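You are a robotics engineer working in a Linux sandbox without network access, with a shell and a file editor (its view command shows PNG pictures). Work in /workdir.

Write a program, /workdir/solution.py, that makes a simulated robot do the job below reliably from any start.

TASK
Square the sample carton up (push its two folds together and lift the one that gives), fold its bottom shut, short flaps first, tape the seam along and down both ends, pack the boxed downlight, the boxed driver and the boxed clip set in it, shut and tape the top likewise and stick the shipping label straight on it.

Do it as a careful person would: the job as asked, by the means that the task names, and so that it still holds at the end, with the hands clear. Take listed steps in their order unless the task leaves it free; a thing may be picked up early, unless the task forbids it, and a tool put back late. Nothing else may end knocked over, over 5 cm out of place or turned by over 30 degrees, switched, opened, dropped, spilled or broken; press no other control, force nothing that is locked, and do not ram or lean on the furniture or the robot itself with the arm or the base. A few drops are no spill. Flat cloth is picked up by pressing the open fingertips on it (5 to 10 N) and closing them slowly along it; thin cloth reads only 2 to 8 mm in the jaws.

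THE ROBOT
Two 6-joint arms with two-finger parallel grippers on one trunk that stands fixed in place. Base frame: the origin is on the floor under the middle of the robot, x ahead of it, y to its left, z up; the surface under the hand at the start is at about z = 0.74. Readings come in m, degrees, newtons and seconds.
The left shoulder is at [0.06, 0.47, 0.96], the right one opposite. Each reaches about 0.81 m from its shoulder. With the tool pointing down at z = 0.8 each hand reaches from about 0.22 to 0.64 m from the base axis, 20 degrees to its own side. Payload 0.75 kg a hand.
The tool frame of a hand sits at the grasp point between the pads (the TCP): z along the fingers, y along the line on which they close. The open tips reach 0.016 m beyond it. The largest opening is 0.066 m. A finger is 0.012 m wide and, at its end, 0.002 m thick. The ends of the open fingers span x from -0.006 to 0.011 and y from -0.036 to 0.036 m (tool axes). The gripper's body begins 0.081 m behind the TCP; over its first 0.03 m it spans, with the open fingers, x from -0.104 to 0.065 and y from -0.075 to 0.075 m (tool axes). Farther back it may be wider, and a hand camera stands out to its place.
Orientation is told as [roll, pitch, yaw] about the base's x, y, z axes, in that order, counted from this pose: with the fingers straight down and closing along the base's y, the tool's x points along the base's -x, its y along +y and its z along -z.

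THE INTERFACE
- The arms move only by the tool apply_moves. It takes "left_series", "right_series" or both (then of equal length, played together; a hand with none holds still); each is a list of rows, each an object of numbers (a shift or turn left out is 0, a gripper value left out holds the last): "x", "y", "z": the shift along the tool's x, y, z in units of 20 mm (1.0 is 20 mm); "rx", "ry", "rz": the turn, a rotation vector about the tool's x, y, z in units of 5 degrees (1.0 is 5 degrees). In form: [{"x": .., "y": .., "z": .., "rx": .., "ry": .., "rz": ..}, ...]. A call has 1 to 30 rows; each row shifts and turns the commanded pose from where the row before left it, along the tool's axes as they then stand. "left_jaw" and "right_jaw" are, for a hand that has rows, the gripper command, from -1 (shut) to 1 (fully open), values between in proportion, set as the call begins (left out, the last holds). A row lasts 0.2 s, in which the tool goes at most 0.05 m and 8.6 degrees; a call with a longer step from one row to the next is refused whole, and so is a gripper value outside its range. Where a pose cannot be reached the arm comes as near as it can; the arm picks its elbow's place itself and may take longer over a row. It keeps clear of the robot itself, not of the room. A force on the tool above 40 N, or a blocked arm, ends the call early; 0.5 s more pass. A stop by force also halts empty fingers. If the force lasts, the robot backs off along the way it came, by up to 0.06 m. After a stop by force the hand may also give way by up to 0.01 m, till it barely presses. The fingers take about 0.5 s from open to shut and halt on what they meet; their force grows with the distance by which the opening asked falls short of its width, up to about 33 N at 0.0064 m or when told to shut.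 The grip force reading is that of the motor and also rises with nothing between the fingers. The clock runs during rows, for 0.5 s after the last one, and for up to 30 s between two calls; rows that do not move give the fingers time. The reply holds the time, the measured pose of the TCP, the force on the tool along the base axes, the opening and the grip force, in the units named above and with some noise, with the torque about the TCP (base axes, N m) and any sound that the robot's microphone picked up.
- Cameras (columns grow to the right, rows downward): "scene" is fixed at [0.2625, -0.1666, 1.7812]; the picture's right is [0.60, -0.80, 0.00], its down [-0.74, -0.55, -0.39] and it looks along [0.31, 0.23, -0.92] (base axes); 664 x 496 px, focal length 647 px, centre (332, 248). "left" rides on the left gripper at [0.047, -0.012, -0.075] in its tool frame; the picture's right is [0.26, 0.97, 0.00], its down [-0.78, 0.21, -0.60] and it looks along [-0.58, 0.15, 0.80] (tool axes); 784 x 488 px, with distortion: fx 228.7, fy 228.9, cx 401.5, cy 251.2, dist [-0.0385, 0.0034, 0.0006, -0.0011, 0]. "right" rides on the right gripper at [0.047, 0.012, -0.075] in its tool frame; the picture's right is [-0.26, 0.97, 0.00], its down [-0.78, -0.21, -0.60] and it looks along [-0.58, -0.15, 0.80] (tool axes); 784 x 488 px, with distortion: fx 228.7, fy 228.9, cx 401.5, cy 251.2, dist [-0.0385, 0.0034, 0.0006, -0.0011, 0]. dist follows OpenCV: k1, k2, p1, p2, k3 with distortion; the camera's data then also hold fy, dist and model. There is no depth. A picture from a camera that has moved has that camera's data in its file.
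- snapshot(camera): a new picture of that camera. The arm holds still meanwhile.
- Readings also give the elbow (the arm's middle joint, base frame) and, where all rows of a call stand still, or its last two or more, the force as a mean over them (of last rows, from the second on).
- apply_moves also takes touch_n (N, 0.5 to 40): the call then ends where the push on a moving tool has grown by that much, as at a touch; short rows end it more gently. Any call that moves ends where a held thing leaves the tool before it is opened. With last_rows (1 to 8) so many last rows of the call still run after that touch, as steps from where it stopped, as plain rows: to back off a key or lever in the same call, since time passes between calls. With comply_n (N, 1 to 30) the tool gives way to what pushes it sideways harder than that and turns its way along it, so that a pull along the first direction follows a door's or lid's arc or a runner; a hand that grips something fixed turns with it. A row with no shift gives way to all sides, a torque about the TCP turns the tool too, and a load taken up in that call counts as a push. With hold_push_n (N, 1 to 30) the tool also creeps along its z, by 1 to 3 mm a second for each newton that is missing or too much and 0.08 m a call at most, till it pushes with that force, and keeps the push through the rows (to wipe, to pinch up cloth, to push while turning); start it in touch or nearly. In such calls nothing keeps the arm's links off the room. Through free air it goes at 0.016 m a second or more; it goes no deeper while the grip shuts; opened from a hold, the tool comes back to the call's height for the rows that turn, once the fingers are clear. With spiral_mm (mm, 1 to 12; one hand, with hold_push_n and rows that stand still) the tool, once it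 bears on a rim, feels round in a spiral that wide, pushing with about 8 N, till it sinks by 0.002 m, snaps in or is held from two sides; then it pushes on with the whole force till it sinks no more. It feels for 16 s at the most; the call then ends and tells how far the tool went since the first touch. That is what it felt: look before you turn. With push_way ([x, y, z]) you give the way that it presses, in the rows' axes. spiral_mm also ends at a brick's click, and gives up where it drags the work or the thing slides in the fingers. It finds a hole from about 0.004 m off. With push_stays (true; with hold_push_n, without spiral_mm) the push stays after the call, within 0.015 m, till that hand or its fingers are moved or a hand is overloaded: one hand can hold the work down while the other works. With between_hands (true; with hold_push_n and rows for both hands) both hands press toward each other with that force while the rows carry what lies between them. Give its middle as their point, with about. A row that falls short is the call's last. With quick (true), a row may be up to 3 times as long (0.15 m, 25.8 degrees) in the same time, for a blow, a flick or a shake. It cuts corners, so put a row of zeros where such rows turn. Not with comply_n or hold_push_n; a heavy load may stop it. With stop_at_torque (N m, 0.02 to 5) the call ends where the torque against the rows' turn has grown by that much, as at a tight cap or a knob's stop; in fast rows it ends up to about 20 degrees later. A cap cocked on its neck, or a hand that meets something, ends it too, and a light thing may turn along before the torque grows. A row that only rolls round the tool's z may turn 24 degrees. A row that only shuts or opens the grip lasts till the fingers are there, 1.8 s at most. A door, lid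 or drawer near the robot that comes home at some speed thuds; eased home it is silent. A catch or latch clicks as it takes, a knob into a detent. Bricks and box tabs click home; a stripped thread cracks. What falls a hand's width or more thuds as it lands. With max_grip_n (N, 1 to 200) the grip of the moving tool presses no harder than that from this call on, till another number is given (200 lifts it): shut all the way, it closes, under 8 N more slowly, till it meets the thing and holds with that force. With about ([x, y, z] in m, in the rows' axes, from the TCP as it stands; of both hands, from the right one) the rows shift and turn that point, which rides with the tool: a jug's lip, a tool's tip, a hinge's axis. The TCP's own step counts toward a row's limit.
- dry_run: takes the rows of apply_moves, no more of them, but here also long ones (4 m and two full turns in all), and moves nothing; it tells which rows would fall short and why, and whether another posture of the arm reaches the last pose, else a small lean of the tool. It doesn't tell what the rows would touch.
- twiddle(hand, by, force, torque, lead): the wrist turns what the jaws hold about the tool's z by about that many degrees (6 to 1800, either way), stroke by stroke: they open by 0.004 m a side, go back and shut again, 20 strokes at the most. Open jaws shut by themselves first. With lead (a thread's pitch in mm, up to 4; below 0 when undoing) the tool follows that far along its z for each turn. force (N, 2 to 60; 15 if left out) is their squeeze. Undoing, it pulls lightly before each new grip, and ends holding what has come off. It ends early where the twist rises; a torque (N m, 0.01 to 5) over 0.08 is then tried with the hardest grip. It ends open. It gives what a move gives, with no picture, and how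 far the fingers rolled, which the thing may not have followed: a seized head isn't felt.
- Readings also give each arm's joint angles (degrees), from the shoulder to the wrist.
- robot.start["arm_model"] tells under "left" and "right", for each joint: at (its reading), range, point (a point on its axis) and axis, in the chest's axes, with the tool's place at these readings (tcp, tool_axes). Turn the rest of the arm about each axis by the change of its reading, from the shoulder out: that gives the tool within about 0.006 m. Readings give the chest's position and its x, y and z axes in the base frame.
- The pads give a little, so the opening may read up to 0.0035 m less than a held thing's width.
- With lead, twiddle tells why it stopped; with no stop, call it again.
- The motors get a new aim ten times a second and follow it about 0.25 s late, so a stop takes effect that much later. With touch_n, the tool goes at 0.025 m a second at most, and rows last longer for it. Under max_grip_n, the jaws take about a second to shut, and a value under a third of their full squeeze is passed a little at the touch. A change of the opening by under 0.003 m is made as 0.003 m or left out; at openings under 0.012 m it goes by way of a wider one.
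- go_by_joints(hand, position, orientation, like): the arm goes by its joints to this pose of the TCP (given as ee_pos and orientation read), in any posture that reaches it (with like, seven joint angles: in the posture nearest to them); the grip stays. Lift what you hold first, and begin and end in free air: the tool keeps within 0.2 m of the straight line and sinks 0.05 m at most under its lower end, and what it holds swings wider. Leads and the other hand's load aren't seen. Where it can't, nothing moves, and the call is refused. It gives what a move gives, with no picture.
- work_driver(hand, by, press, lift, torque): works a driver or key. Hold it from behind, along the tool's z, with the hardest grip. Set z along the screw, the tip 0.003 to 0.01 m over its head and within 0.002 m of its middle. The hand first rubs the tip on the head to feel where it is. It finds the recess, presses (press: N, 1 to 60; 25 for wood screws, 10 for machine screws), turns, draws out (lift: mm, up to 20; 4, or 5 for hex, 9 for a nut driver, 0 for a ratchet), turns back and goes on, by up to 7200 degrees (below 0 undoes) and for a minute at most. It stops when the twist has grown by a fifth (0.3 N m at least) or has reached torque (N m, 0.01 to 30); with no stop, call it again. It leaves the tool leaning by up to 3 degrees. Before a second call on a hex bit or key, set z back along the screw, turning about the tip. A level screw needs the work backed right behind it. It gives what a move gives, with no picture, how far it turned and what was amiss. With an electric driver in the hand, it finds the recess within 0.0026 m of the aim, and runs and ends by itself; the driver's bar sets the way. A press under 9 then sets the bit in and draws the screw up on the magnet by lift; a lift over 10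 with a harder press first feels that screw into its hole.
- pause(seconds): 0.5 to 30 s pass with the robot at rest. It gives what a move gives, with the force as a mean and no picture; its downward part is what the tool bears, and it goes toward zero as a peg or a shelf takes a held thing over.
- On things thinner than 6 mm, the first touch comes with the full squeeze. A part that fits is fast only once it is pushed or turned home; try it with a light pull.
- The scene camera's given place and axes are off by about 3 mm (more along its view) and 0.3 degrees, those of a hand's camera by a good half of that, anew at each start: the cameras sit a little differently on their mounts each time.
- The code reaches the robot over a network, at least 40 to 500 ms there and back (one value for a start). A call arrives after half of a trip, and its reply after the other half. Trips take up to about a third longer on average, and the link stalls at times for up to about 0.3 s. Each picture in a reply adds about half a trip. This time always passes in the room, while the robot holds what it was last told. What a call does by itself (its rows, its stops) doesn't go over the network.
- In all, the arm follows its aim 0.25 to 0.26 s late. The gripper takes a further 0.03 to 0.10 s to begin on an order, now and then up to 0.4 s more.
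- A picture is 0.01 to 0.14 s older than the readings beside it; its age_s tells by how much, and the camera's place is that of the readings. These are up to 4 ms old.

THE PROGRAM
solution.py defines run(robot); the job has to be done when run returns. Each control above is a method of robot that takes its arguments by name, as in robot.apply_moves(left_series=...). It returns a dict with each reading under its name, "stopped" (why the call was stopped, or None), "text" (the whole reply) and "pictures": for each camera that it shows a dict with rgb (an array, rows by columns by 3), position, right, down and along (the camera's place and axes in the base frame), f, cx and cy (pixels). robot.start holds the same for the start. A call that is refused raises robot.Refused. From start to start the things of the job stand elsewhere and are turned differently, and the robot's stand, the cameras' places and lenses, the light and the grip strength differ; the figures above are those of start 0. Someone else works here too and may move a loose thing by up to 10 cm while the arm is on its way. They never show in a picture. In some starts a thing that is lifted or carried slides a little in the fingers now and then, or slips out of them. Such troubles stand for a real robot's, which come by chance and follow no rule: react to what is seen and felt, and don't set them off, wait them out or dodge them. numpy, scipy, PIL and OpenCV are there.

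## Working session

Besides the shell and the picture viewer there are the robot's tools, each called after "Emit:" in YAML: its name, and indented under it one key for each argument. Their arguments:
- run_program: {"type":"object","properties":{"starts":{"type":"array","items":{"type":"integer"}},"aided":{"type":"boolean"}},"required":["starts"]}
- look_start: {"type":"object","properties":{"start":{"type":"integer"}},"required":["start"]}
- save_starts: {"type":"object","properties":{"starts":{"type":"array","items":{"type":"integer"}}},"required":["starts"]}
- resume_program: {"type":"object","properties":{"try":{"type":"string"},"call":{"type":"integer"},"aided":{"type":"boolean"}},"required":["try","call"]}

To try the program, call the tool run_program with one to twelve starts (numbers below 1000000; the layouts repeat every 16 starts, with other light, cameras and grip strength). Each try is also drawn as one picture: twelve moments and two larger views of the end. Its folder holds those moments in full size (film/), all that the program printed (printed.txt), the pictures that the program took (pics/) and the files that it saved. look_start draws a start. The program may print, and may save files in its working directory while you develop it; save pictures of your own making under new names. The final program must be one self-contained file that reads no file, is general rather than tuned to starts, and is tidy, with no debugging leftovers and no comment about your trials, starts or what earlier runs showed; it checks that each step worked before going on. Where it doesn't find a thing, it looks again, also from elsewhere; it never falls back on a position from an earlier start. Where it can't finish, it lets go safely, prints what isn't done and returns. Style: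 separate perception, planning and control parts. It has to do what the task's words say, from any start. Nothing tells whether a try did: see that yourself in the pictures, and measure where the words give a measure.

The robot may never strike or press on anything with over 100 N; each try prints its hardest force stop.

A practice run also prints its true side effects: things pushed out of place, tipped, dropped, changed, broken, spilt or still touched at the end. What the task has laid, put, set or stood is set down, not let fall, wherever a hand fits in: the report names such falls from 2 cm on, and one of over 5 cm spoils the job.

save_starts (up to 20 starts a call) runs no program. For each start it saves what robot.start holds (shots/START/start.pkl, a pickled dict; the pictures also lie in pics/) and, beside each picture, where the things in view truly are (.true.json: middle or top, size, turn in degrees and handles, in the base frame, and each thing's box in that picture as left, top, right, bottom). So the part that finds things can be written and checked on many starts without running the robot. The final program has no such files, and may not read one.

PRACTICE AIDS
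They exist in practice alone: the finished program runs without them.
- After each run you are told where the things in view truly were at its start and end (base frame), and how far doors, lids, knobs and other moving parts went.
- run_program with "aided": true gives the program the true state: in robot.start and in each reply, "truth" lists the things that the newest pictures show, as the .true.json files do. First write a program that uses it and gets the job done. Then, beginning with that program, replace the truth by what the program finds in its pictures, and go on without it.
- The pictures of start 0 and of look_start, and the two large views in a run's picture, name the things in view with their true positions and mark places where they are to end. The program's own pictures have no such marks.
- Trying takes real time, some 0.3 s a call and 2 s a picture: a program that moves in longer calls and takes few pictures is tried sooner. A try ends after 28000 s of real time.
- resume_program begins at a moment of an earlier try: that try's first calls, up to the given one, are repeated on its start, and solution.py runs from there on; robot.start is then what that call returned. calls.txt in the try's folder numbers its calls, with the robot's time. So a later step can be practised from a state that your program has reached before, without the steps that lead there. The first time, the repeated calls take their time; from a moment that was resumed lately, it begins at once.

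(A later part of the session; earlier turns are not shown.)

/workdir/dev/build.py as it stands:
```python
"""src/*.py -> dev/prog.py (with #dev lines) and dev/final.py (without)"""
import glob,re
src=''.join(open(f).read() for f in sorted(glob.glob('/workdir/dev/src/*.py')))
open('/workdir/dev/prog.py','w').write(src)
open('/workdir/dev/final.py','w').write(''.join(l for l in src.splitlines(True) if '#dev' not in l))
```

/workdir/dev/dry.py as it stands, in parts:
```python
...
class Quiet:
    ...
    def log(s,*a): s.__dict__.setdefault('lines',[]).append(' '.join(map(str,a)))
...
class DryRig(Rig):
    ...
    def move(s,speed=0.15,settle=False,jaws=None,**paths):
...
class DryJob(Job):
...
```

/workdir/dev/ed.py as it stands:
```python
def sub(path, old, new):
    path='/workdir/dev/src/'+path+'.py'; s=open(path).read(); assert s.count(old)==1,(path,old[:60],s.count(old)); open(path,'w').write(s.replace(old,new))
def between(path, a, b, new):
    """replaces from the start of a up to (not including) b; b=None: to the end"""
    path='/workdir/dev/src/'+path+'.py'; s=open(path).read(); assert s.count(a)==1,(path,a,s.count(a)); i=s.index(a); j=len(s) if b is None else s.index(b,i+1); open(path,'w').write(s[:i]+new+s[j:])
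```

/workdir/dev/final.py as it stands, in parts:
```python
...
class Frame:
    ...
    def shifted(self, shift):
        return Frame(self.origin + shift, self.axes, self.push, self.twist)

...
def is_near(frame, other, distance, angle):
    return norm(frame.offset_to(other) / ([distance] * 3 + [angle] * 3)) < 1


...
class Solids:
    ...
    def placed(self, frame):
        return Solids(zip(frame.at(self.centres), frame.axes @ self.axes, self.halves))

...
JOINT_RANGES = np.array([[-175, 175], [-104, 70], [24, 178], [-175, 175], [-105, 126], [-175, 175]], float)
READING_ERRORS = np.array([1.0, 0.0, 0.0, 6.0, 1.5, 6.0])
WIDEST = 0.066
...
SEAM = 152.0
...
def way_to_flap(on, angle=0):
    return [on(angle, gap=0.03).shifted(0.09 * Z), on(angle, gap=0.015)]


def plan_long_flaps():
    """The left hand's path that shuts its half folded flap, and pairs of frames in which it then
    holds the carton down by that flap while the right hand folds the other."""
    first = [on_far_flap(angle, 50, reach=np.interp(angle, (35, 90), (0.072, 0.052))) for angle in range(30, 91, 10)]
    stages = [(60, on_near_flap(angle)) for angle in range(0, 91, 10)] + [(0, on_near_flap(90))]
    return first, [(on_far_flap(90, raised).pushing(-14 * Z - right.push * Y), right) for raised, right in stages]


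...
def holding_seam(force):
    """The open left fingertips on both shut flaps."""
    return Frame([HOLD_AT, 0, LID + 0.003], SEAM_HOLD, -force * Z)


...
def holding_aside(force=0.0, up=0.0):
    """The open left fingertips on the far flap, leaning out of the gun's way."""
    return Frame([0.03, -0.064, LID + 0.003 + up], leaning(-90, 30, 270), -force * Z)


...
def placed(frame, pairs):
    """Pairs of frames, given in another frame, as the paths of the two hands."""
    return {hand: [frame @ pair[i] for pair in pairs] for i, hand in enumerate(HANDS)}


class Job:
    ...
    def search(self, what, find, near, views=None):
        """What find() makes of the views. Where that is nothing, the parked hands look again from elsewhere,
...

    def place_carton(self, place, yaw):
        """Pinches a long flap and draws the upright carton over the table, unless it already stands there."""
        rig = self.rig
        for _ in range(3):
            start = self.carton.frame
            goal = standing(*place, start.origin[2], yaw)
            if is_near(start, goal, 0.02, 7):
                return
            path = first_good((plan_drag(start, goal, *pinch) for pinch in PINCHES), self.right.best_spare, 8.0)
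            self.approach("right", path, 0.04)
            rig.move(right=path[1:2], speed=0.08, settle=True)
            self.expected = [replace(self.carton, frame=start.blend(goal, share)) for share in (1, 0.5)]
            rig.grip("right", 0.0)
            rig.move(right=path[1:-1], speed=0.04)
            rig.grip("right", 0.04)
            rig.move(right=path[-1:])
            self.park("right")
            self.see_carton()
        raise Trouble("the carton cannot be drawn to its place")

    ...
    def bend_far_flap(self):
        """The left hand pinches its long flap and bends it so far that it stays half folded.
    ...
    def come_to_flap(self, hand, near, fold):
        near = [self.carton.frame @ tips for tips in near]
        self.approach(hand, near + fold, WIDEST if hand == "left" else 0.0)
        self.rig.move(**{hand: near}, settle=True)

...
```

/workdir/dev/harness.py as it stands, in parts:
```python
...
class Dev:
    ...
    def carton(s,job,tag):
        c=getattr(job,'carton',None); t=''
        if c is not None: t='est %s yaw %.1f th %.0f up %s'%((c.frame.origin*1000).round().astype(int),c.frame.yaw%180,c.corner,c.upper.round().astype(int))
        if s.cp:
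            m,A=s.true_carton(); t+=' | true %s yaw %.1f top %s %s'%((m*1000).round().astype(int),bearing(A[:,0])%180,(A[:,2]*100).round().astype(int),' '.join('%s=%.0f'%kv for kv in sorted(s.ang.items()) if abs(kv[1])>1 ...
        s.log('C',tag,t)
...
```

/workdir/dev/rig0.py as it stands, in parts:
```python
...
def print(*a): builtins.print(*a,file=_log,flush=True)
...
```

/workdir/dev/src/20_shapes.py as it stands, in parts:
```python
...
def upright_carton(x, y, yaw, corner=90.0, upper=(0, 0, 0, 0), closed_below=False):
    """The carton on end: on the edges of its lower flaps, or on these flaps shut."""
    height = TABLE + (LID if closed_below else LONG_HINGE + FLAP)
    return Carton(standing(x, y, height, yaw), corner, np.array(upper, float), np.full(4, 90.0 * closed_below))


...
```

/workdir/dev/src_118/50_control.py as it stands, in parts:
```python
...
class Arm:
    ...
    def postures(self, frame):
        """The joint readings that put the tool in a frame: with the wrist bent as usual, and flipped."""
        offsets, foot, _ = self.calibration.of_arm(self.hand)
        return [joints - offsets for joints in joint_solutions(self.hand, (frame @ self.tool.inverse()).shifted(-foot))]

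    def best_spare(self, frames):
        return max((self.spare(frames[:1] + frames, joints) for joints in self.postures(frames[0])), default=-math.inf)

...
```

```bash
cd /workdir; sed -n '/def bend_far_flap/,/    # ---- the tape gun/p' dev/src/60_job.py | head -130; cat dev/src/46_plan_flaps.py
```

```text
    def bend_far_flap(self):
        """The left hand pinches its long flap and bends it so far that it stays half folded.

        Short flaps that stand up would bar it, so the right hand holds those down till it is over them.
        """
        rig, frame, barred = self.rig, self.carton.frame, min(self.carton.upper[SHORT]) < 93
        wedge = [frame @ wedging(z) for z in (0.12, 0.04, -0.032)]
        near = [frame @ pinching_far_flap(0, 0.07).shifted(up * Z) for up in (0.04, 0.0)]
        bend = [frame @ pinching_far_flap(angle) for angle in (0, 10, 20, 30, 42, 53, 64, 75)]
        self.approach("left", near + bend, 0.04)
        rig.move(left=near[1:], settle=True)
        if barred:
            self.approach("right", wedge, WIDEST)
            rig.move(right=wedge[1:2], settle=True)
            rig.move(right=wedge[2:], speed=0.03)
            DEV.peek(self, "wedged")  #dev
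        rig.move(left=bend[:1], speed=0.06, settle=True)
        rig.grip("left", 0.0)
        self.expected = [self.carton.with_flaps(*np.maximum(self.carton.upper[SHORT], 87), 0, 38)]
        rig.move(left=bend[:5], speed=0.03)
        if barred:
            rig.grip("right", 0.03)
            rig.move(right=wedge[1::-1] + [wedge[0].shifted(0.12 * frame.axes[:, 1])], speed=0.08)
        rig.move(left=bend[5:], speed=0.03)
        DEV.peek(self, "onward")  #dev
        rig.wait(40)
        rig.move(left=bend[:3:-1], speed=0.04)
        rig.grip("left", 0.03)
        rig.move(left=[frame @ pinching_far_flap(42, 0.07)], speed=0.06)
        self.park(*HANDS)
        self.see_carton()
        if self.carton.upper[3] < 25:
            raise Trouble("the long flap does not stay bent")

    def come_to_flap(self, hand, near, fold):
        near = [self.carton.frame @ tips for tips in near]
        self.approach(hand, near + fold, WIDEST if hand == "left" else 0.0)
        self.rig.move(**{hand: near}, settle=True)

    def fold_long_flaps(self):
        """Folds both long flaps shut, and leaves the left hand holding them."""
        rig = self.rig
        if self.carton.upper[2] < 15:
            self.place_carton(self.work, SEAM)
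        if self.carton.upper[3] < 25:
            self.bend_far_flap()
        frame, (first, pairs) = self.carton.frame, plan_long_flaps()
        first, fold = [frame @ tips for tips in first], placed(frame, pairs)
        self.come_to_flap("left", way_to_flap(on_far_flap, 25), first + fold["left"])
        self.expected = [self.carton.with_flaps(90, 90, *long) for long in ((90, 90), (40, 90), (90, 45), (45, 45))]
        rig.move(left=first + fold["left"][:1], speed=0.03)
        DEV.peek(self, "first")  #dev
        self.come_to_flap("right", way_to_flap(on_near_flap), fold["right"])
        rig.move(**fold, speed=0.03)
        DEV.peek(self, "longs")  #dev
        rig.press(-Z, left=frame @ holding_seam(13))
        rig.move(right=[self.right.aim.pushing().shifted(frame.axes @ [-0.03, 0.09, 0.09])])
        self.park("right")
        self.see_carton()
        DEV.hands(self, "held")  #dev
        self.check_shut()

    def check_shut(self):
        if min(self.carton.upper[LONG]) < SHUT:
            self.expected = [self.carton.with_flaps(90, 90, 45, 45)]
            raise Trouble("the long flaps are not shut")

    # ---- taping

    def seal(self):
        """Shuts the long flaps and tapes them, and tapes again what is then seen to be bare."""
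        if min(self.carton.upper[LONG]) < SHUT:
            self.fold_long_flaps()
            DEV.here(self, "tape")  #dev
        bare = self.see_seam() if self.left.parked else SEAM_PARTS
        for torque in WALL_TORQUES:
            if bare:
                self.tape_seam(bare, torque)
                bare = self.see_seam()
                DEV.here(self, "again %s" % bare) if bare else None  #dev
        if bare:
            self.undone.append(f"taping all of the {'top' if self.carton.closed_below else 'bottom'} seam")

    def plan_gun_lift(self):
        """How the gun can be taken from where it lies, or None."""
        def spare(lift):
            path = lift.taking()
            return max((self.right.spare(path, joints) for joints in self.right.postures(path[0])[1:]), default=0.0)

        lifts = (GunLift(self.scene.gun, *lean, sweep) for lean in GUN_LEANS for sweep in GUN_SWEEPS)
        lift = first_good(lifts, spare, 6.0)
        DEV.log("   lift", lift.lean, lift.pitch, lift.sweep, spare(lift))  #dev
        return lift if spare(lift) > 1 else None

    def come_over_gun(self):
        """Opens the right hand above the gun, and sees from there that it still lies as it did."""
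        known = self.scene.gun
        self.rig.grip("right", WIDEST)
        if not is_near(known, self.see_gun(self.rig.look_around("right")), 0.015, 10):
            raise Trouble("the tape gun has been moved")
        self.gun_home = self.gun_home or self.scene.gun

    def bring_gun(self, goal):
        """Sees to it that the gun lies on its plate at a place, however and wherever it has come to rest."""
        rig, arm, obstacles = self.rig, self.right, self.scene.obstacles(but="gun") + self.carton.solids()
        for _ in range(8):
            gun = self.see_gun()
            if gun.axes[2, 2] > 0.5 and is_near(gun, goal, 0.025, 15):
                return
            moves = plan_gun_moves(gun, goal, obstacles)
            path, force = next((move for move in moves if arm.best_spare(move[0]) > 3), (None, 0))
            if path is None:
                raise OutOfReach("the tape gun lies so that it cannot be taken")
            DEV.log("   MOVE GUN", force, len(path), path[1].origin * 1000, path[1].axes[:, 2])  #dev
            self.approach("right", path, WIDEST)
            if not shows_gun(rig.look("right"), gun, obstacles):
                self.come_over_gun()
            self.gun_home = self.gun_home or gun
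            rig.move(right=[path[0], path[1].pushing().shifted(-0.04 * path[1].axes[:, 2])], settle=True,
                     jaws={"right": GUN_OPENING if force else 0.0})
            rig.move(right=path[1:2], speed=0.06)
            if force:
                rig.grip("right", 0.0, force)
            rig.move(right=path[1:-1], speed=0.05)
            DEV.peek(self, "slid", "gun", cam="right")  #dev
            if force:
                rig.grip("right", GUN_OPENING)
            rig.move(right=path[-1:])
            self.park("right")
        raise Trouble("the tape gun cannot be brought to its place")


# ======================================================================================
# Planning: the flaps. All frames are given in the upright carton's own frame.
# ======================================================================================

FLAP_SPRING = (0.2, 0.2, 0.4, 0.4)


def on_flap(flap, angle, axes, reach, along=0.0, gap=0.0):
    """Fingertips on the outer face of an upper flap, this far from its crease; in touch they bear its spring."""
    middle, out, _, height = Carton(Frame()).walls()[flap]
    way, face = Z * cos(angle) - out * sin(angle), out * cos(angle) + Z * sin(angle)
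    force = 0.0 if gap else FLAP_SPRING[flap] * np.interp(angle, (0, 10, 50, 90), (0.2, 1, 1, 0.8)) / reach
    place = middle + Z * height + reach * way + (BOARD + 0.002 + gap) * face + along * cross(Z, out)
    return Frame(place, axes, -force * face)


def plan_short_flap(hand, most):
    """A hand's paths to its short flap, to fold it this far, and away. It leans clear of the far long flap."""
    s = SIDE[hand]

    def tips(angle, gap=0.0):
        axes = turn(X, -20) @ turn(Y, s * np.interp(angle, (0, 130), (55, 0))) @ turn(Z, -90) @ DOWN
        return on_flap(HANDS.index(hand), angle, axes, 0.05, -s * 0.035, gap)

    near = [tips(0, 0.04).shifted(0.09 * Z), tips(0, 0.02)]
    away = [tips(angle, 0.001) for angle in np.arange(most - 10, 65, -10)] + [tips(70, 0.09)]
    return near, [tips(angle) for angle in np.r_[np.arange(0, most, 10), most]], away


PINCHES = ((-0.025, -20), (0.0, -10), (0.0, 0), (0.0, 10), (0.025, 20))


def plan_drag(start, goal, along, lean):
    """The right fingertips' path down round the long flap on the +y side, to the goal with it, and up."""
    pinch = Frame([along, (WIDTH + BOARD) / 2, LONG_HINGE + FLAP - 0.036], turn(Y, lean) @ DOWN)
    course = [start.blend(goal, share) @ pinch for share in np.linspace(0, 1, 9)]
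    return [course[0].shifted(0.065 * Z)] + course + [course[-1].shifted(0.065 * Z)]


SEAM_HOLD, HOLD_AT = leaning(0, 35, 180), 0.04


def on_near_flap(angle, gap=0.0):
    """The shut right fingertips on the long flap on the +y side."""
    return on_flap(2, angle, leaning(98, 35, -SEAM), (WIDTH - WIDEST) / 2, 0.033 - HOLD_AT, gap)


def on_far_flap(angle, raised=45.0, gap=0.0, reach=(WIDTH - WIDEST) / 2):
    """The open left hand on the other long flap. It pushes with its outer finger, and is rolled to raise
    the inner one, which passes over the flap's edge and ends on the right hand's flap."""
    finger = on_flap(3, angle, turn(X, raised) @ SEAM_HOLD, reach, HOLD_AT, gap)
    return (finger @ Frame(-WIDEST / 2 * Y)).pushing(finger.push)


def way_to_flap(on, angle=0):
    return [on(angle, gap=0.03).shifted(0.09 * Z), on(angle, gap=0.015)]


def plan_long_flaps():
    """The left hand's path that shuts its half folded flap, and pairs of frames in which it then
    holds the carton down by that flap while the right hand folds the other."""
    first = [on_far_flap(angle, 50, reach=np.interp(angle, (35, 90), (0.072, 0.052))) for angle in range(30, 91, 10)]
    stages = [(60, on_near_flap(angle)) for angle in range(0, 91, 10)] + [(0, on_near_flap(90))]
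    return first, [(on_far_flap(90, raised).pushing(-14 * Z - right.push * Y), right) for raised, right in stages]


def wedging(z):
    """The open right fingers in the gap between the short flaps, which they take down with them."""
    return Frame([0.0, -0.002, SHORT_HINGE + z], turn(X, -np.interp(z, (0.04, 0.12), (10, 22))) @ turn(Z, -90) @ DOWN)


def pinching_far_flap(angle, back=0.0):
    """The left fingertips round the end of their long flap, out of the right hand's way."""
    crease = Frame([0.0, -WIDTH / 2, LONG_HINGE], turn(X, -angle))
    return crease @ Frame([0.098, -BOARD / 2, 0.064], turn(Y, 44) @ turn(Z, 180) @ DOWN) @ Frame(-back * Z)


def holding_seam(force):
    """The open left fingertips on both shut flaps."""
    return Frame([HOLD_AT, 0, LID + 0.003], SEAM_HOLD, -force * Z)
```

```bash
cd /workdir; cat > /tmp/f.py <<'EOF'
from dry import *
prog.DEV=Quiet(); job=DryJob(0); a=job.left
def path(C):
    first,pairs=plan_long_flaps(); F=C.frame
    return [F@t for t in way_to_flap(on_far_flap,25)+first]+placed(F,pairs)['left']+[F@holding_seam(13)]
C=upright_carton(0.39,-0.04,152,90,[90,90,0,45],True)
for P in path(C)[:10]+path(C)[-2:]: print((P.origin*1000).round(),[q.round(1) for q in a.postures(P)][:1])
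for top in (True,False):
  for x,y in ((0.385,-0.04),(0.39,-0.045),(0.385,0.015),(0.418,-0.04),(0.378,-0.04)):
    print(top,x,y,[round(a.best_spare(path(upright_carton(x,y,w,90,[90,90,0,45],top))),1) for w in range(144,162,2)])
import re
rows=[]
for d in sorted(glob.glob('/workdir/runs/*/log.txt')):
    for l in open(d):
        m=re.search(r'C first est \[ *(-?\d+) +(-?\d+) +(\d+)\] yaw ([\d.]+)',l)
        if m and int(m[3])<800: rows.append([float(v) for v in m.groups()])
A=np.array(rows); print(len(A),A[:,3].mean(),A[:,3].std(),A[:,3].min(),A[:,3].max(),A[:,0].min())
print(sorted(round(a.best_spare(path(upright_carton(x/1e3,y/1e3,w,90,[90,90,0,45],True))),1) for x,y,z,w in A))
EOF
./py /tmp/f.py; sed -n '/    def move(/,/    def grip(/p' dev/src/50_control.py
```

```text
[ 388.   42. 1020.] [array([ 43.1,   7.8, 102.7,  54.1,  30.4,  -8.5])]
[382.  30. 924.] [array([ 45. ,  17.1, 110. ,  85.8,  22.8, -42.5])]
[370.   8. 935.] [array([ 47.2,  17.8, 108.9,  93.5,  23.9, -45.4])]
[365.  -1. 927.] [array([ 48.5,  19.2, 108.5,  96.8,  22.9, -48.1])]
[362.  -7. 917.] [array([ 49.4,  20.8, 108.4, 101.1,  22.5, -52.2])]
[360. -11. 906.] [array([ 50. ,  22.3, 108.4, 105.4,  22.4, -56.5])]
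[359. -12. 895.] [array([ 50.3,  23.8, 108.6, 109.5,  22.7, -60.7])]
[359. -12. 885.] [array([ 50.3,  25.1, 108.9, 113.1,  23.3, -64.6])]
[360. -11. 875.] [array([ 50. ,  26.3, 109.2, 116. ,  24.1, -67.9])]
[362.  -7. 879.] [array([ 47. ,  28.4, 111.4, 123.9,  35.7, -72.4])]
[355. -21. 850.] [array([ 66.8,  33. ,  87.6, -37. ,  36.7,  64.5])]
[355. -21. 851.] [array([ 66.8,  32.9,  87.6, -36.9,  36.8,  64.4])]
True 0.385 -0.04 [np.float64(13.6), np.float64(12.5), np.float64(11.1), np.float64(9.3), np.float64(7.8), -inf, -inf, -inf, -inf]
True 0.39 -0.045 [np.float64(14.4), np.float64(13.3), np.float64(11.7), np.float64(10.0), np.float64(8.6), np.float64(7.5), -inf, -inf, -inf]
True 0.385 0.015 [np.float64(11.2), np.float64(10.7), np.float64(9.1), np.float64(7.7), np.float64(6.8), -inf, -inf, -inf, np.float64(-37.5)]
True 0.418 -0.04 [np.float64(17.1), np.float64(15.8), np.float64(14.7), np.float64(13.0), np.float64(11.3), np.float64(10.0), np.float64(8.7), np.float64(6.5), -inf]
True 0.378 -0.04 [np.float64(12.9), np.float64(11.9), np.float64(10.3), np.float64(8.6), np.float64(7.1), -inf, -inf, -inf, np.float64(-44.1)]
False 0.385 -0.04 [np.float64(24.6), np.float64(22.9), np.float64(21.0), np.float64(19.2), np.float64(17.5), np.float64(15.2), np.float64(13.0), np.float64(11.0), np.float64(9.3)]
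False 0.39 -0.045 [np.float64(25.2), np.float64(23.5), np.float64(21.6), np.float64(19.8), np.float64(17.9), np.float64(15.7), np.float64(13.5), np.float64(11.6), np.float64(9.9)]
False 0.385 0.015 [np.float64(23.9), np.float64(22.7), np.float64(21.0), np.float64(19.5), np.float64(17.9), np.float64(15.9), np.float64(14.1), np.float64(12.5), np.float64(10.3)]
False 0.418 -0.04 [np.float64(28.0), np.float64(26.4), np.float64(24.6), np.float64(22.7), np.float64(20.9), np.float64(18.9), np.float64(16.7), np.float64(14.6), np.float64(12.7)]
False 0.378 -0.04 [np.float64(23.9), np.float64(22.2), np.float64(20.3), np.float64(18.5), np.float64(16.7), np.float64(14.4), np.float64(12.2), np.float64(10.3), np.float64(8.6)]
87 150.13333333333333 0.6182412330330462 148.2 152.7 381.0
[np.float64(7.7), np.float64(7.8), np.float64(8.0), np.float64(8.0), np.float64(8.1), np.float64(8.2), np.float64(8.3), np.float64(8.3), np.float64(8.4), np.float64(8.6), np.float64(8.6), np.float64(8.7), np.float64(8.7), np.float64(8.7), np.float64(8.7), np.float64(8.8), np.float64(8.9), np.float64(8.9), np.float64(8.9), np.float64(9.0), np.float64(9.0), np.float64(9.0), np.float64(9.0), np.float64(9.0), np.float64(9.1), np.float64(9.1), np.float64(9.1), np.float64(9.1), np.float64(9.1), np.float64(9.2), np.float64(9.2), np.float64(9.3), np.float64(9.3), np.float64(9.3), np.float64(9.3), np.float64(9.3), np.float64(9.4), np.float64(9.4), np.float64(9.4), np.float64(9.4), np.float64(9.4), np.float64(9.4), np.float64(9.4), np.float64(9.5), np.float64(9.5), np.float64(9.5), np.float64(9.5), np.float64(9.5), np.float64(9.6), np.float64(9.6), np.float64(9.6), np.float64(9.6), np.float64(9.6), np.float64(9.7), np.float64(9.7), np.float64(9.7), np.float64(9.7), np.float64(9.7), np.float64(9.8), np.float64(9.8),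 np.float64(9.8), np.float64(9.8), np.float64(9.8), np.float64(9.8), np.float64(9.8), np.float64(9.9), np.float64(9.9), np.float64(9.9), np.float64(10.0), np.float64(10.0), np.float64(10.1), np.float64(10.2), np.float64(10.2), np.float64(10.2), np.float64(10.2), np.float64(10.4), np.float64(10.7), np.float64(11.0), np.float64(11.6), np.float64(12.7), np.float64(13.0), np.float64(13.0), np.float64(13.2), np.float64(13.4), np.float64(13.6), np.float64(14.0), np.float64(14.2)]
    def move(self, speed=0.15, settle=False, jaws=None, **paths):
        """Takes each named hand's tool through its frames, the hands in step. Jaws are given as openings."""
        arms = [self.arms[hand] for hand in paths]
        dense = densify([[arm.aim] + list(paths[arm.hand]) for arm in arms], speed * ROW_TIME)
        courses = [arm.course(frames) for arm, frames in zip(arms, dense)]
        commands = [[Posture(arm.hand, arm.lead(joints, frame.push, frame.twist)).tcp
                     for joints, frame in zip(course, frames)]
                    for arm, course, frames in zip(arms, courses, dense)]
        self.play(arms, [rest + rest[-1:] * (3 if settle else 1) for rest in commands], jaws or {})
        DEV.moved(self, arms, settle)  #dev
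        if settle:
            self.settle(*paths)

    def play(self, arms, commands, jaws):
        """Sends commanded poses as rows. It goes on where only something has slid off a hand that carries nothing."""
        while commands[0]:
            commands, done = densify([[arm.command] + rest for arm, rest in zip(arms, commands)], 0.048, 8.2), MOST_ROWS
            series = {arm.hand + "_series": [arm.row(command) for command in rest[:done]]
                      for arm, rest in zip(arms, commands)}
            series.update({hand + "_jaw": 2 * opening / WIDEST - 1 for hand, opening in jaws.items()})
            stop = self.call("apply_moves", **series)["stopped"]
            slid = stop and re.search(r"row (\d+) \((\w+) hand\): the held thing left", stop)
            if slid and self.arms[slid[2]] in arms and not self.arms[slid[2]].load:
                done = int(slid[1]) - 1
                self.take_up(arms)
            else:
                self.check(stop, arms)
            commands = [rest[done:] for rest in commands]

    def take_up(self, moving):
        """A stop drops the commands of both arms. One that stood pressing on something does so again."""
        for arm in self.arms.values():
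            dropped, arm.command = arm.command, arm.reading
            if arm not in moving and arm.push.any():
                self.call("apply_moves", **{arm.hand + "_series": [
                    arm.row(command) for command in densify([[arm.reading, dropped, dropped]], 0.01)[0]]})

    def check(self, stop, moving):
        if stop:
            self.take_up(moving)
            for arm in moving:
                arm.give_up_aim()
            raise Trouble(f"a move was stopped: {stop}")

    def settle(self, *hands):
        """Brings hands that stand in free air onto their aims."""
        for most in (0.025, 0.012, 0.012):
            misses = {arm: arm.pose.offset_to(arm.aim) for arm in map(self.arms.get, hands)}
            off = [arm for arm, miss in misses.items() if norm(miss[:3]) > 0.001 or norm(miss[3:]) > 1]
            for arm in off:
                DEV.log("   SETTLE", arm.hand, most, misses[arm][:3] * 1000, arm.force) if norm(misses[arm][:3]) > 0.5 * most else None  #dev
                if norm(misses[arm][:3]) > most:
                    arm.trim = np.zeros(6)
                    raise Trouble(f"the {arm.hand} hand is held up by something")
                arm.correct()
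            if off:
                self.move(**{arm.hand: [arm.aim] * 3 for arm in off})

    def press(self, way, **aims):
        """Brings tools up against surfaces with their aims' forces; gives how much farther that way each one lay.
        The force rises at the last, so that friction in the joints does not eat it up if the surface gives."""
        farther = dict.fromkeys(aims, 0.0)
        for _ in range(2):
            self.move(**{hand: [aim.shifted(farther[hand] * way).pushing(aim.push - ease * way) for ease in (2, 0, 0)]
                         for hand, aim in aims.items()}, speed=0.02)
            farther = {hand: (self.arms[hand].pose.origin - aim.origin) @ way for hand, aim in aims.items()}
        return farther

    def swing(self, hand, joints):
        """Takes an arm to these joint readings by its joints, which may bend the wrist the other way.
        Where the robot finds no way there, it goes in stages."""
        try:
            self.go_by_joints(self.arms[hand], joints)
        except OutOfReach:
            for stage in np.linspace(self.arms[hand].joints, joints, 4)[1:]:
                self.go_by_joints(self.arms[hand], stage)

    def go_by_joints(self, arm, joints):
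        arm.trim = np.zeros(6)
        led = arm.lead(np.array(joints, float))
        command = Posture(arm.hand, led).tcp
        orientation = Rotation.from_matrix(command.axes @ DOWN).as_euler("xyz", degrees=True)
        try:
            reply = self.call("go_by_joints", hand=arm.hand, position=command.origin.tolist(),
                              orientation=orientation.tolist(), like=np.insert(led, 2, 0.0).tolist())
        except OutOfReach:
            arm.planned = arm.joints
            raise
        arm.command = command
        self.check(reply["stopped"], [arm])

    def grip(self, hand, opening, force=FULL_GRIP):
```

```bash
cd /workdir; cat > /tmp/e.py <<'EOF'
from ed import *
sub('20_shapes','[1.0, 0.0, 0.0, 6.0, 1.5, 6.0]','[1.0, 0.0, 0.0, 7.0, 1.5, 7.0]')
sub('60_job','def place_carton(self, place, yaw):','def place_carton(self, place, yaw, within=7.0):')
sub('60_job','if is_near(start, goal, 0.02, 7):','if is_near(start, goal, 0.02, within):')
sub('60_job','''        rig = self.rig
        if self.carton.upper[2] < 15:
            self.place_carton(self.work, SEAM)
        if self.carton.upper[3] < 25:
            self.bend_far_flap()
        frame, (first, pairs) = self.carton.frame, plan_long_flaps()
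        first, fold = [frame @ tips for tips in first], placed(frame, pairs)
        self.come_to_flap("left", way_to_flap(on_far_flap, 25), first + fold["left"])
''','''        rig, near, (first, pairs) = self.rig, way_to_flap(on_far_flap, 25), plan_long_flaps()
        if self.carton.upper[2] < 15:
            self.place_carton(self.work, SEAM)
        if self.carton.upper[3] < 25:
            self.bend_far_flap()
        whole = [self.carton.frame @ tips for tips in near + first + [left for left, _ in pairs]]
        if self.carton.upper[2] < 15 and self.left.best_spare(whole) < 3:
            self.place_carton(self.work, SEAM - 2, 2.5)
        frame = self.carton.frame
        first, fold = [frame @ tips for tips in first], placed(frame, pairs)
        self.come_to_flap("left", near, first + fold["left"])
''')
EOF
./py /tmp/e.py; python3 dev/build.py; awk 'length>125' dev/final.py
(timeout 330 ./py dev/drycal.py 'list(range(0,64,2))+list(range(64,200,2))' > /tmp/c1.txt 2>&1 & timeout 330 ./py dev/drycal.py 'list(range(1,200,2))' > /tmp/c2.txt 2>&1; wait); cat /tmp/c1.txt /tmp/c2.txt | grep -c "s $"; cat /tmp/c1.txt /tmp/c2.txt | grep NUDGE | tr '\n' '|'; echo;  cat /tmp/c1.txt /tmp/c2.txt | grep -B1 "FAIL\|Error" | cut -c1-400
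```

```text
129
50 2 NUDGE 6s |60 12 NUDGE 5s |76 12 NUDGE 5s |96 0 NUDGE 4s |108 12 NUDGE 5s |112 0 NUDGE 5s |37 5 NUDGENUDGE 6s |53 5 NUDGE 5s |113 1 NUDGE 4s |
92 12  3s 
    FAIL shutting and taping the bottom: the left arm's joints cannot follow at [0.44 0.03 1.01]: [ 39.  52.  21.  30. 101. 103.] ['seal:2877', 'tape_seam:3085', '<lambda>:4', 'move:2224'] [array([-2.4, -0.4, -0.6, -4.3, -0.6,  3.9]), array([-0.7, -0. , -0.1, -0.7, -0.6,  4.9])]
--
69 5  4s 
    FAIL shutting and taping the top: no posture of the left arm suits the path from [0.38 0.09 1.02] ['seal:2872', 'fold_long_flaps:2848', 'come_to_flap:2833', 'approach:68'] [array([ 0.7,  0.1,  1.2, -3.2, -2.2,  3.6]), array([ 1. , -0.2, -0. , -1.1,  0.8, -1.5])]
```

```bash
cd /workdir; sed -n '/    def tape_seam/,/    def see_seam/p' dev/src/60_job.py | grep -v "#dev" | head -120; sed -n 3085p dev/prog.py; sed -n '/^def holding_/,/^def /p' dev/src/47_plan_tape.py | head -60
```

```text
    def tape_seam(self, parts, torque):
        """Runs the gun up the far end, along the top and down the near end, but past ends that are not named."""
        rig = self.rig
        if self.left.parked:
            self.hold_seam()
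        try:
            self.persist(self.take_gun, ("right",))
        finally:
            self.expected = [self.carton.with_flaps(90, 90, *long) for long in ((90, 90), (45, 90), (90, 45), (45, 45))]
        frame = self.carton.frame
        rig.move(right=[frame @ on_wall(FAR_END, 0.03, gap=0.04)])
        if FAR_END in parts:
            rig.move(right=[frame @ on_wall(FAR_END, WALL_STARTS[FAR_END], gap=0.015)])
            self.tape_wall(FAR_END, torque)
        self.tape_top()
        if NEAR_END in parts:
            rig.move(left=[self.left.aim.pushing(-18 * Z)], speed=0.03)
            round_edge = ((0.018, 0.005), (0.0, 0.015), (WALL_STARTS[NEAR_END], 0.015))
            rig.move(right=[frame @ on_wall(NEAR_END, z, gap=gap) for z, gap in round_edge], speed=0.08)
            self.tape_wall(NEAR_END, torque)
        rig.move(right=[frame @ plan_leaving_seam()[0]], speed=0.08)
        rig.move(left=[frame @ holding_aside(up=up) for up in (0.0, 0.06)])
        self.park("left")
        with suppress(Trouble):
            self.persist(self.return_gun, ("right",))

    # ---- packing

    def pack(self, name):
        """Packs a box, unless it has slipped into the carton already, and sees that it is in there."""
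        if seen_inside(self.rig.look_around(), self.carton, name) < 0.3:
            self.place_carton(choose_packing_place(self.scene), 180)
            self.put_in(name, *self.plan_putting_in(name))
            inside = seen_inside(self.rig.look_around("left"), self.carton, name)
            self.park("left")
            if inside < 0.3:
                raise Trouble(f"the {name} is not to be seen in the carton")
        del self.scene.boxes[name]

    def plan_putting_in(self, name):
        """The grip on a box and its turn in the carton. A box that does not lie handy is first set so."""
        for _ in range(3):
            plan = plan_packing(self.see_box(name), name, self.carton, self.scene.obstacles(but=name) + self.carton.solids())
            if plan:
                return plan
            zone = Solids([block([-0.17, -0.15, -0.1], [0.17, 0.15, 0.1])]).placed(self.carton.frame)
            if not (self.set_aside(name, zone) or self.draw_in(name)):
                break
            self.park("left")
        raise OutOfReach(f"the {name} cannot be taken so that it goes into the carton")

    def put_in(self, name, grip, turned):
        rig = self.rig
        self.pick_box("left", name, grip)
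        rig.move(left=[over_carton(self.left.aim)])
        self.see_carton()
        size = self.scene.boxes[name].size
        way_in = plan_way_in(self.carton, berth(self.carton, name, size, turned) @ grip)
        rig.move(left=carrying("left", self.left.aim, way_in[0], size, grip))
        rig.move(left=way_in[1:2], speed=0.06, settle=True)
        rig.move(left=way_in[2:], speed=0.04)
        rig.grip("left", size[1] + 0.007)
        self.left.unload()
        rig.move(left=way_in[2:3], speed=0.05)
        if name == "downlight":
            shove = plan_shoving(self.carton, way_in[-1])
            rig.move(left=shove[:1], speed=0.05)
            rig.move(left=shove[1:], speed=0.04, jaws={"left": 0.0})
        rig.move(left=way_in[1::-1], speed=0.08)

    # ---- the label

    def take_label(self):
        """Peels the label off its feeder, and makes the hinge of its pinched third the tool."""
        rig, arm = self.rig, self.right
        grip = self.label_grip = plan_label_grip(arm, self.scene, self.carton)
        lay = [frame @ grip.tips for frame in grip.laying(self.carton.frame @ LABEL_PLACE)]
        self.approach("right", grip.taking(self.scene.label) + grip.peeling(self.scene.label) + lay, LABEL_OPENING)
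        known, self.scene.label = self.scene.label, self.see_label(self.scene.label, rig.look_around("right"))
        if norm(self.scene.label.origin - known.origin) > 0.015:
            raise Trouble("the label has been moved")
        take = grip.taking(self.scene.label)
        rig.move(right=take[:3], speed=0.1, settle=True)
        rig.move(right=take[3:], speed=0.04, settle=True)
        rig.grip("right", 0.0)
        rig.move(right=grip.peeling(self.scene.label), speed=0.04)
        arm.tool = FINGERTIP @ grip.tips.inverse()

    def lay_label(self):
        """Lays the label on the carton's top, beside the seam. The left hand holds it there while the right one leaves."""
        rig, arm = self.rig, self.right
        self.take_label()
        self.see_carton()
        grip, place = self.label_grip, self.carton.frame @ LABEL_PLACE
        lay = grip.laying(place)
        rig.move(right=lay[:2], speed=0.1, settle=True)
        find = partial(fit_held_label, held=arm.pose, droops=LABEL_DROOPS, screen=self.carton.solids())
        arm.tool = arm.tcp.inverse() @ self.search("label in the hand", find, place.origin)
        rig.move(right=lay[1:2], speed=0.04, settle=True)
        rig.move(right=lay[2:], speed=0.02)
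        arm.unload()
        self.dab(place, [(THIRD, 0.0), (0.01, 0.0), (0.028, 0.0)])
        rig.grip("right", 0.012)
        leave = grip.leaving(arm.aim)
        rig.move(right=leave[:2], speed=0.02)
        rig.move(right=leave[2:])
        self.park("right")

    def press_label(self):
        self.dab(self.carton.frame @ LABEL_PLACE, [(x * THIRD, y) for y in (0.0, 0.024, -0.024) for x in (0, -1.1, 1.1)])
        self.rig.move(left=[self.left.aim.pushing().shifted(0.012 * Z), hover_over(self.left.aim.pushing())])
        self.park("left")
        self.see_carton()
        label = self.see_label(self.carton.frame @ LABEL_PLACE)
        if abs(wrap(label.yaw - self.carton.frame.yaw, 180)) > 8:
            raise Trouble("the label lies askew")

    def dab(self, label, spots):
        """Presses the left fingertips on one spot of the label after another, and stays on the last."""
        rig = self.rig
        rig.move(left=[frame @ holding_aside(up=up) for up in (0.0, 0.06)])
def holding_aside(force=0.0, up=0.0):
    """The open left fingertips on the far flap, leaning out of the gun's way."""
    return Frame([0.03, -0.064, LID + 0.003 + up], leaning(-90, 30, 270), -force * Z)


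def plan_end_views(carton, end):
```

```bash
cd /workdir; ls dev/src; cmp solution.py dev/final_118.py && echo same; grep -n "holding_aside" -r dev/src; grep -n "SEAM - 2" -r dev/src
```

```text
10_geometry.py
20_shapes.py
30_perception.py
40_planning.py
42_plan_room.py
44_plan_carton.py
46_plan_flaps.py
47_plan_tape.py
48_plan_packing.py
49_plan_label.py
50_control.py
60_job.py
same
dev/src/60_job.py:731:        rig.move(left=[frame @ holding_seam(0).shifted([0.01, 0, 0.02]), frame @ holding_aside(up=0.02)], settle=True)
dev/src/60_job.py:732:        rig.press(-Z, left=frame @ holding_aside(8))
dev/src/60_job.py:744:        self.approach("left", way + [frame @ holding_aside()], WIDEST)
dev/src/60_job.py:769:        rig.move(left=[frame @ holding_aside(up=up) for up in (0.0, 0.06)])
dev/src/47_plan_tape.py:181:def holding_aside(force=0.0, up=0.0):
dev/src/60_job.py:529:            self.place_carton(self.work, SEAM - 2, 2.5)
```

```bash
cd /workdir; sed -n 715,785p dev/src/60_job.py; sed -n 165,195p dev/src/47_plan_tape.py; sed -n 518,535p dev/src/60_job.py
```

```text
            rig.move(right=[frame @ roller for roller in coming], speed=0.08)
            self.see_held_gun()
            rig.move(right=[frame @ on_top(inside - END, gap=0.008)], speed=0.05, settle=True)
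            lower = rig.press(-Z, right=frame @ on_top(inside - END, 9))["right"]
            DEV.gun(self, "on top %.0f" % (lower * 1000))  #dev
            if lower < 0.012:
                return frame.shifted(-lower * Z)
        raise Trouble("the roller slips off the carton's edge")

    def tape_top(self):
        """Runs the roller along the seam. The left hand gives way to it once the tape holds the flaps."""
        rig, arm, frame = self.rig, self.right, self.carton.frame
        rig.heard.clear()  #dev
        seam = self.land_on_top()
        rig.move(right=[seam @ on_top(-0.04, 9)], speed=0.03)
        DEV.gun(self, "third rips %d" % rig.times_heard("rip"))  #dev
        rig.move(left=[frame @ holding_seam(0).shifted([0.01, 0, 0.02]), frame @ holding_aside(up=0.02)], settle=True)
        rig.press(-Z, left=frame @ holding_aside(8))
        rig.move(right=[seam @ on_top(END - 0.04, 9)], speed=0.03)
        height = arm.aim.origin[2]
        self.see_held_gun()
        seam = seam.shifted(Z * (arm.aim.origin[2] - height))
        rig.move(right=[seam @ on_top(END - 0.002, 9)], speed=0.03)
        DEV.gun(self, "end rips %d" % rig.times_heard("rip"))  #dev
        rig.move(right=[frame @ on_top(END - 0.002, gap=0.01)], speed=0.05)

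    def hold_seam(self):
        frame = self.carton.frame
        way = [frame @ holding_seam(0).shifted(up * Z) for up in (0.09, 0.015)]
        self.approach("left", way + [frame @ holding_aside()], WIDEST)
        self.rig.move(left=way[1:], settle=True)
        self.rig.press(-Z, left=frame @ holding_seam(13))

    def tape_seam(self, parts, torque):
        """Runs the gun up the far end, along the top and down the near end, but past ends that are not named."""
        rig = self.rig
        if self.left.parked:
            self.hold_seam()
        try:
            self.persist(self.take_gun, ("right",))
        finally:
            self.expected = [self.carton.with_flaps(90, 90, *long) for long in ((90, 90), (45, 90), (90, 45), (45, 45))]
        frame = self.carton.frame
        rig.move(right=[frame @ on_wall(FAR_END, 0.03, gap=0.04)])
        if FAR_END in parts:
            rig.move(right=[frame @ on_wall(FAR_END, WALL_STARTS[FAR_END], gap=0.015)])
            self.tape_wall(FAR_END, torque)
        self.tape_top()
        if NEAR_END in parts:
            rig.move(left=[self.left.aim.pushing(-18 * Z)], speed=0.03)
            round_edge = ((0.018, 0.005), (0.0, 0.015), (WALL_STARTS[NEAR_END], 0.015))
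            rig.move(right=[frame @ on_wall(NEAR_END, z, gap=gap) for z, gap in round_edge], speed=0.08)
            self.tape_wall(NEAR_END, torque)
        rig.move(right=[frame @ plan_leaving_seam()[0]], speed=0.08)
        rig.move(left=[frame @ holding_aside(up=up) for up in (0.0, 0.06)])
        self.park("left")
        with suppress(Trouble):
            self.persist(self.return_gun, ("right",))

    # ---- packing

    def pack(self, name):
        """Packs a box, unless it has slipped into the carton already, and sees that it is in there."""
        if seen_inside(self.rig.look_around(), self.carton, name) < 0.3:
            self.place_carton(choose_packing_place(self.scene), 180)
            self.put_in(name, *self.plan_putting_in(name))
            inside = seen_inside(self.rig.look_around("left"), self.carton, name)
            DEV.things("inside %.2f" % inside, "boxed")  #dev
            self.park("left")
            if inside < 0.3:
                raise Trouble(f"the {name} is not to be seen in the carton")
def on_wall(end, z, pry=0.0, force=0.0, gap=0.0):
    """The roller on the wall at one end of the seam."""
    return pried(rolling(end * (END + ROLLER_RADIUS + gap), z, WALL_SLOPES[end], (-end * force, 0)), end * pry)


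def on_top(x, force=0.0, gap=0.0, slope=80.0):
    """The roller on the seam. At this slope it lies right under the grip, so the push does not pry."""
    return rolling(x, ROLLER_RADIUS + gap, slope, (0, -force))


def plan_leaving_seam():
    """Up from the far wall and back over the carton. The gun leans, so that the wrist stays bent."""
    return [rolling(x, 0.06, slope).shifted(y * Y).turned(turn(X, lean))
            for x, y, slope, lean in ((END + 0.04, 0, 50, -20), (0.0, 0.08, 75, -20), (-0.08, 0.16, 70, 0))]


def holding_aside(force=0.0, up=0.0):
    """The open left fingertips on the far flap, leaning out of the gun's way."""
    return Frame([0.03, -0.064, LID + 0.003 + up], leaning(-90, 30, 270), -force * Z)


def plan_end_views(carton, end):
    """Poses from which the hand at that end of the seam sees the tape on the wall and on the top."""
    eyes = [carton.frame.at([end * out, -end * aside, LID + up])
            for out, aside, up in ((0.26, 0.17, 0.15), (0.24, 0.07, 0.14))]
    return [peering(eye, carton.frame.at([end * END, 0.0, LID]), 120 + 45 * end) for eye in eyes]
        self.rig.move(**{hand: near}, settle=True)

    def fold_long_flaps(self):
        """Folds both long flaps shut, and leaves the left hand holding them."""
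        rig, near, (first, pairs) = self.rig, way_to_flap(on_far_flap, 25), plan_long_flaps()
        if self.carton.upper[2] < 15:
            self.place_carton(self.work, SEAM)
        if self.carton.upper[3] < 25:
            self.bend_far_flap()
        whole = [self.carton.frame @ tips for tips in near + first + [left for left, _ in pairs]]
        if self.carton.upper[2] < 15 and self.left.best_spare(whole) < 3:
            self.place_carton(self.work, SEAM - 2, 2.5)
        frame = self.carton.frame
        first, fold = [frame @ tips for tips in first], placed(frame, pairs)
        self.come_to_flap("left", near, first + fold["left"])
        self.expected = [self.carton.with_flaps(90, 90, *long) for long in ((90, 90), (40, 90), (90, 45), (45, 45))]
        rig.move(left=first + fold["left"][:1], speed=0.03)
        DEV.peek(self, "first")  #dev
```

```bash
cd /workdir; grep -n "def park" -A32 dev/src/60_job.py | head -70; grep -n "def move" -A45 dev/src/50_control.py | head -90; cat dev/dryall.sh
```

```text
76:    def park(self, *hands):
77-        """Takes the hands up and out to their own sides."""
78-        for arm in (self.rig.arms[hand] for hand in hands if not self.rig.arms[hand].parked):
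79-            home = self.rig.calibration.true_tcp(arm.hand, PARKED) @ arm.tool
80-            raised = arm.aim.pushing().shifted(Z * max(0.0, 1.06 - arm.aim.origin[2]))
81-            aside = raised.shifted((home.origin - raised.origin) * [0.5, 0.7, 0])
82-            paths = ([raised, home], [home]) if arm.planned[4] > 0 else ()
83-            for path in (*paths, [raised, aside], [aside], [raised]):
84-                if arm.can_hurry(path):
85-                    self.rig.move(**{arm.hand: path}, speed=FAST)
86-                    break
87-            self.rig.swing(arm.hand, PARKED)
88-
89-    def approach(self, hand, path, opening=None):
90-        """Takes a hand to the first frame of a path, high in free air, in a posture that suits all of it."""
91-        arm, jaws = self.rig.arms[hand], None if opening is None else {hand: opening}
92-        top = max(arm.aim.origin[2], path[0].origin[2])
93-        way = [frame.pushing().shifted(Z * (top - frame.origin[2])) for frame in (arm.aim, path[0])]
94-        if not arm.can_hurry(way + path[:1], path):
95-            self.park(hand)
96-            way = [path[0]]
97-            if not arm.can_hurry(path[:1], path):
98-                self.rig.swing(hand, arm.posture_for(path))
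99-        self.rig.move(**{hand: way + path[:1]}, speed=FAST, jaws=jaws)
100-
101-    # ---- looking
102-
103-    def tour(self, hand, poses):
104-        """The views of a parked hand from those of the poses that it reaches."""
105-        views = []
106-        for pose in poses:
107-            if self.rig.arms[hand].can_hurry([pose]):
108-                self.rig.move(**{hand: [pose]}, speed=FAST, jaws={hand: WIDEST})
182:    def move(self, speed=0.15, settle=False, jaws=None, **paths):
183-        """Takes each named hand's tool through its frames, the hands in step. Jaws are given as openings."""
184-        arms = [self.arms[hand] for hand in paths]
185-        dense = densify([[arm.aim] + list(paths[arm.hand]) for arm in arms], speed * ROW_TIME)
186-        courses = [arm.course(frames) for arm, frames in zip(arms, dense)]
187-        commands = [[Posture(arm.hand, arm.lead(joints, frame.push, frame.twist)).tcp
188-                     for joints, frame in zip(course, frames)]
189-                    for arm, course, frames in zip(arms, courses, dense)]
190-        self.play(arms, [rest + rest[-1:] * (3 if settle else 1) for rest in commands], jaws or {})
191-        DEV.moved(self, arms, settle)  #dev
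192-        if settle:
193-            self.settle(*paths)
194-
195-    def play(self, arms, commands, jaws):
196-        """Sends commanded poses as rows. It goes on where only something has slid off a hand that carries nothing."""
197-        while commands[0]:
198-            commands, done = densify([[arm.command] + rest for arm, rest in zip(arms, commands)], 0.048, 8.2), MOST_ROWS
199-            series = {arm.hand + "_series": [arm.row(command) for command in rest[:done]]
200-                      for arm, rest in zip(arms, commands)}
201-            series.update({hand + "_jaw": 2 * opening / WIDEST - 1 for hand, opening in jaws.items()})
202-            stop = self.call("apply_moves", **series)["stopped"]
203-            slid = stop and re.search(r"row (\d+) \((\w+) hand\): the held thing left", stop)
204-            if slid and self.arms[slid[2]] in arms and not self.arms[slid[2]].load:
205-                done = int(slid[1]) - 1
206-                self.take_up(arms)
207-            else:
208-                self.check(stop, arms)
209-            commands = [rest[done:] for rest in commands]
210-
211-    def take_up(self, moving):
212-        """A stop drops the commands of both arms. One that stood pressing on something does so again."""
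213-        for arm in self.arms.values():
214-            dropped, arm.command = arm.command, arm.reading
215-            if arm not in moving and arm.push.any():
216-                self.call("apply_moves", **{arm.hand + "_series": [
217-                    arm.row(command) for command in densify([[arm.reading, dropped, dropped]], 0.01)[0]]})
218-
219-    def check(self, stop, moving):
220-        if stop:
221-            self.take_up(moving)
222-            for arm in moving:
223-                arm.give_up_aim()
224-            raise Trouble(f"a move was stopped: {stop}")
225-
226-    def settle(self, *hands):
227-        """Brings hands that stand in free air onto their aims."""
#!/bin/bash
cd /workdir; (./py dev/dry.py 0,1,2,3,4,5,6,7 > /tmp/d1.txt 2>&1 &  ./py dev/dry.py 8,9,10,11,12,13,14,15 > /tmp/d2.txt 2>&1; wait); cat /tmp/d1.txt /tmp/d2.txt | grep -E "FAIL|Error|File" | cut -c1-330;  cat /tmp/d1.txt /tmp/d2.txt | grep -oE "[a-zA-Z]+( [a-z]+)* -?[0-9]+ \([a-z_]+" | awk '{k=$0; sub(/ -?[0-9]+ /," ",k); v=$(NF-1); if(!(k in m)||v<m[k])m[k]=v; n[k]++} END{for(k in m)print k")",m[k],"x"n[k]}' | sort | tr '\n' ';'
```

```bash
cd /workdir; cat > /tmp/e.py <<'E'
from ed import *
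sub('60_job','''        rig.move(left=[frame @ holding_aside(up=up) for up in (0.0, 0.06)])''','''        rig.move(left=[frame @ holding_aside(), frame @ holding_aside(up=0.06).shifted(0.03 * X)])''')
sub('60_job','self.place_carton(self.work, SEAM - 2, 2.5)','self.place_carton(self.work, SEAM - 3, 2.5)')
E
./py /tmp/e.py && python3 dev/build.py && (./py dev/drycal.py '[69,92,28,44,60,76,108,124]' 2>&1 | tail -12)
```

```text
69 5  6s 
92 12 NUDGENUDGE 5s 
28 12  5s 
44 12  5s 
60 12 NUDGE 6s 
76 12 NUDGE 5s 
108 12 NUDGE 6s 
124 12  6s 
```

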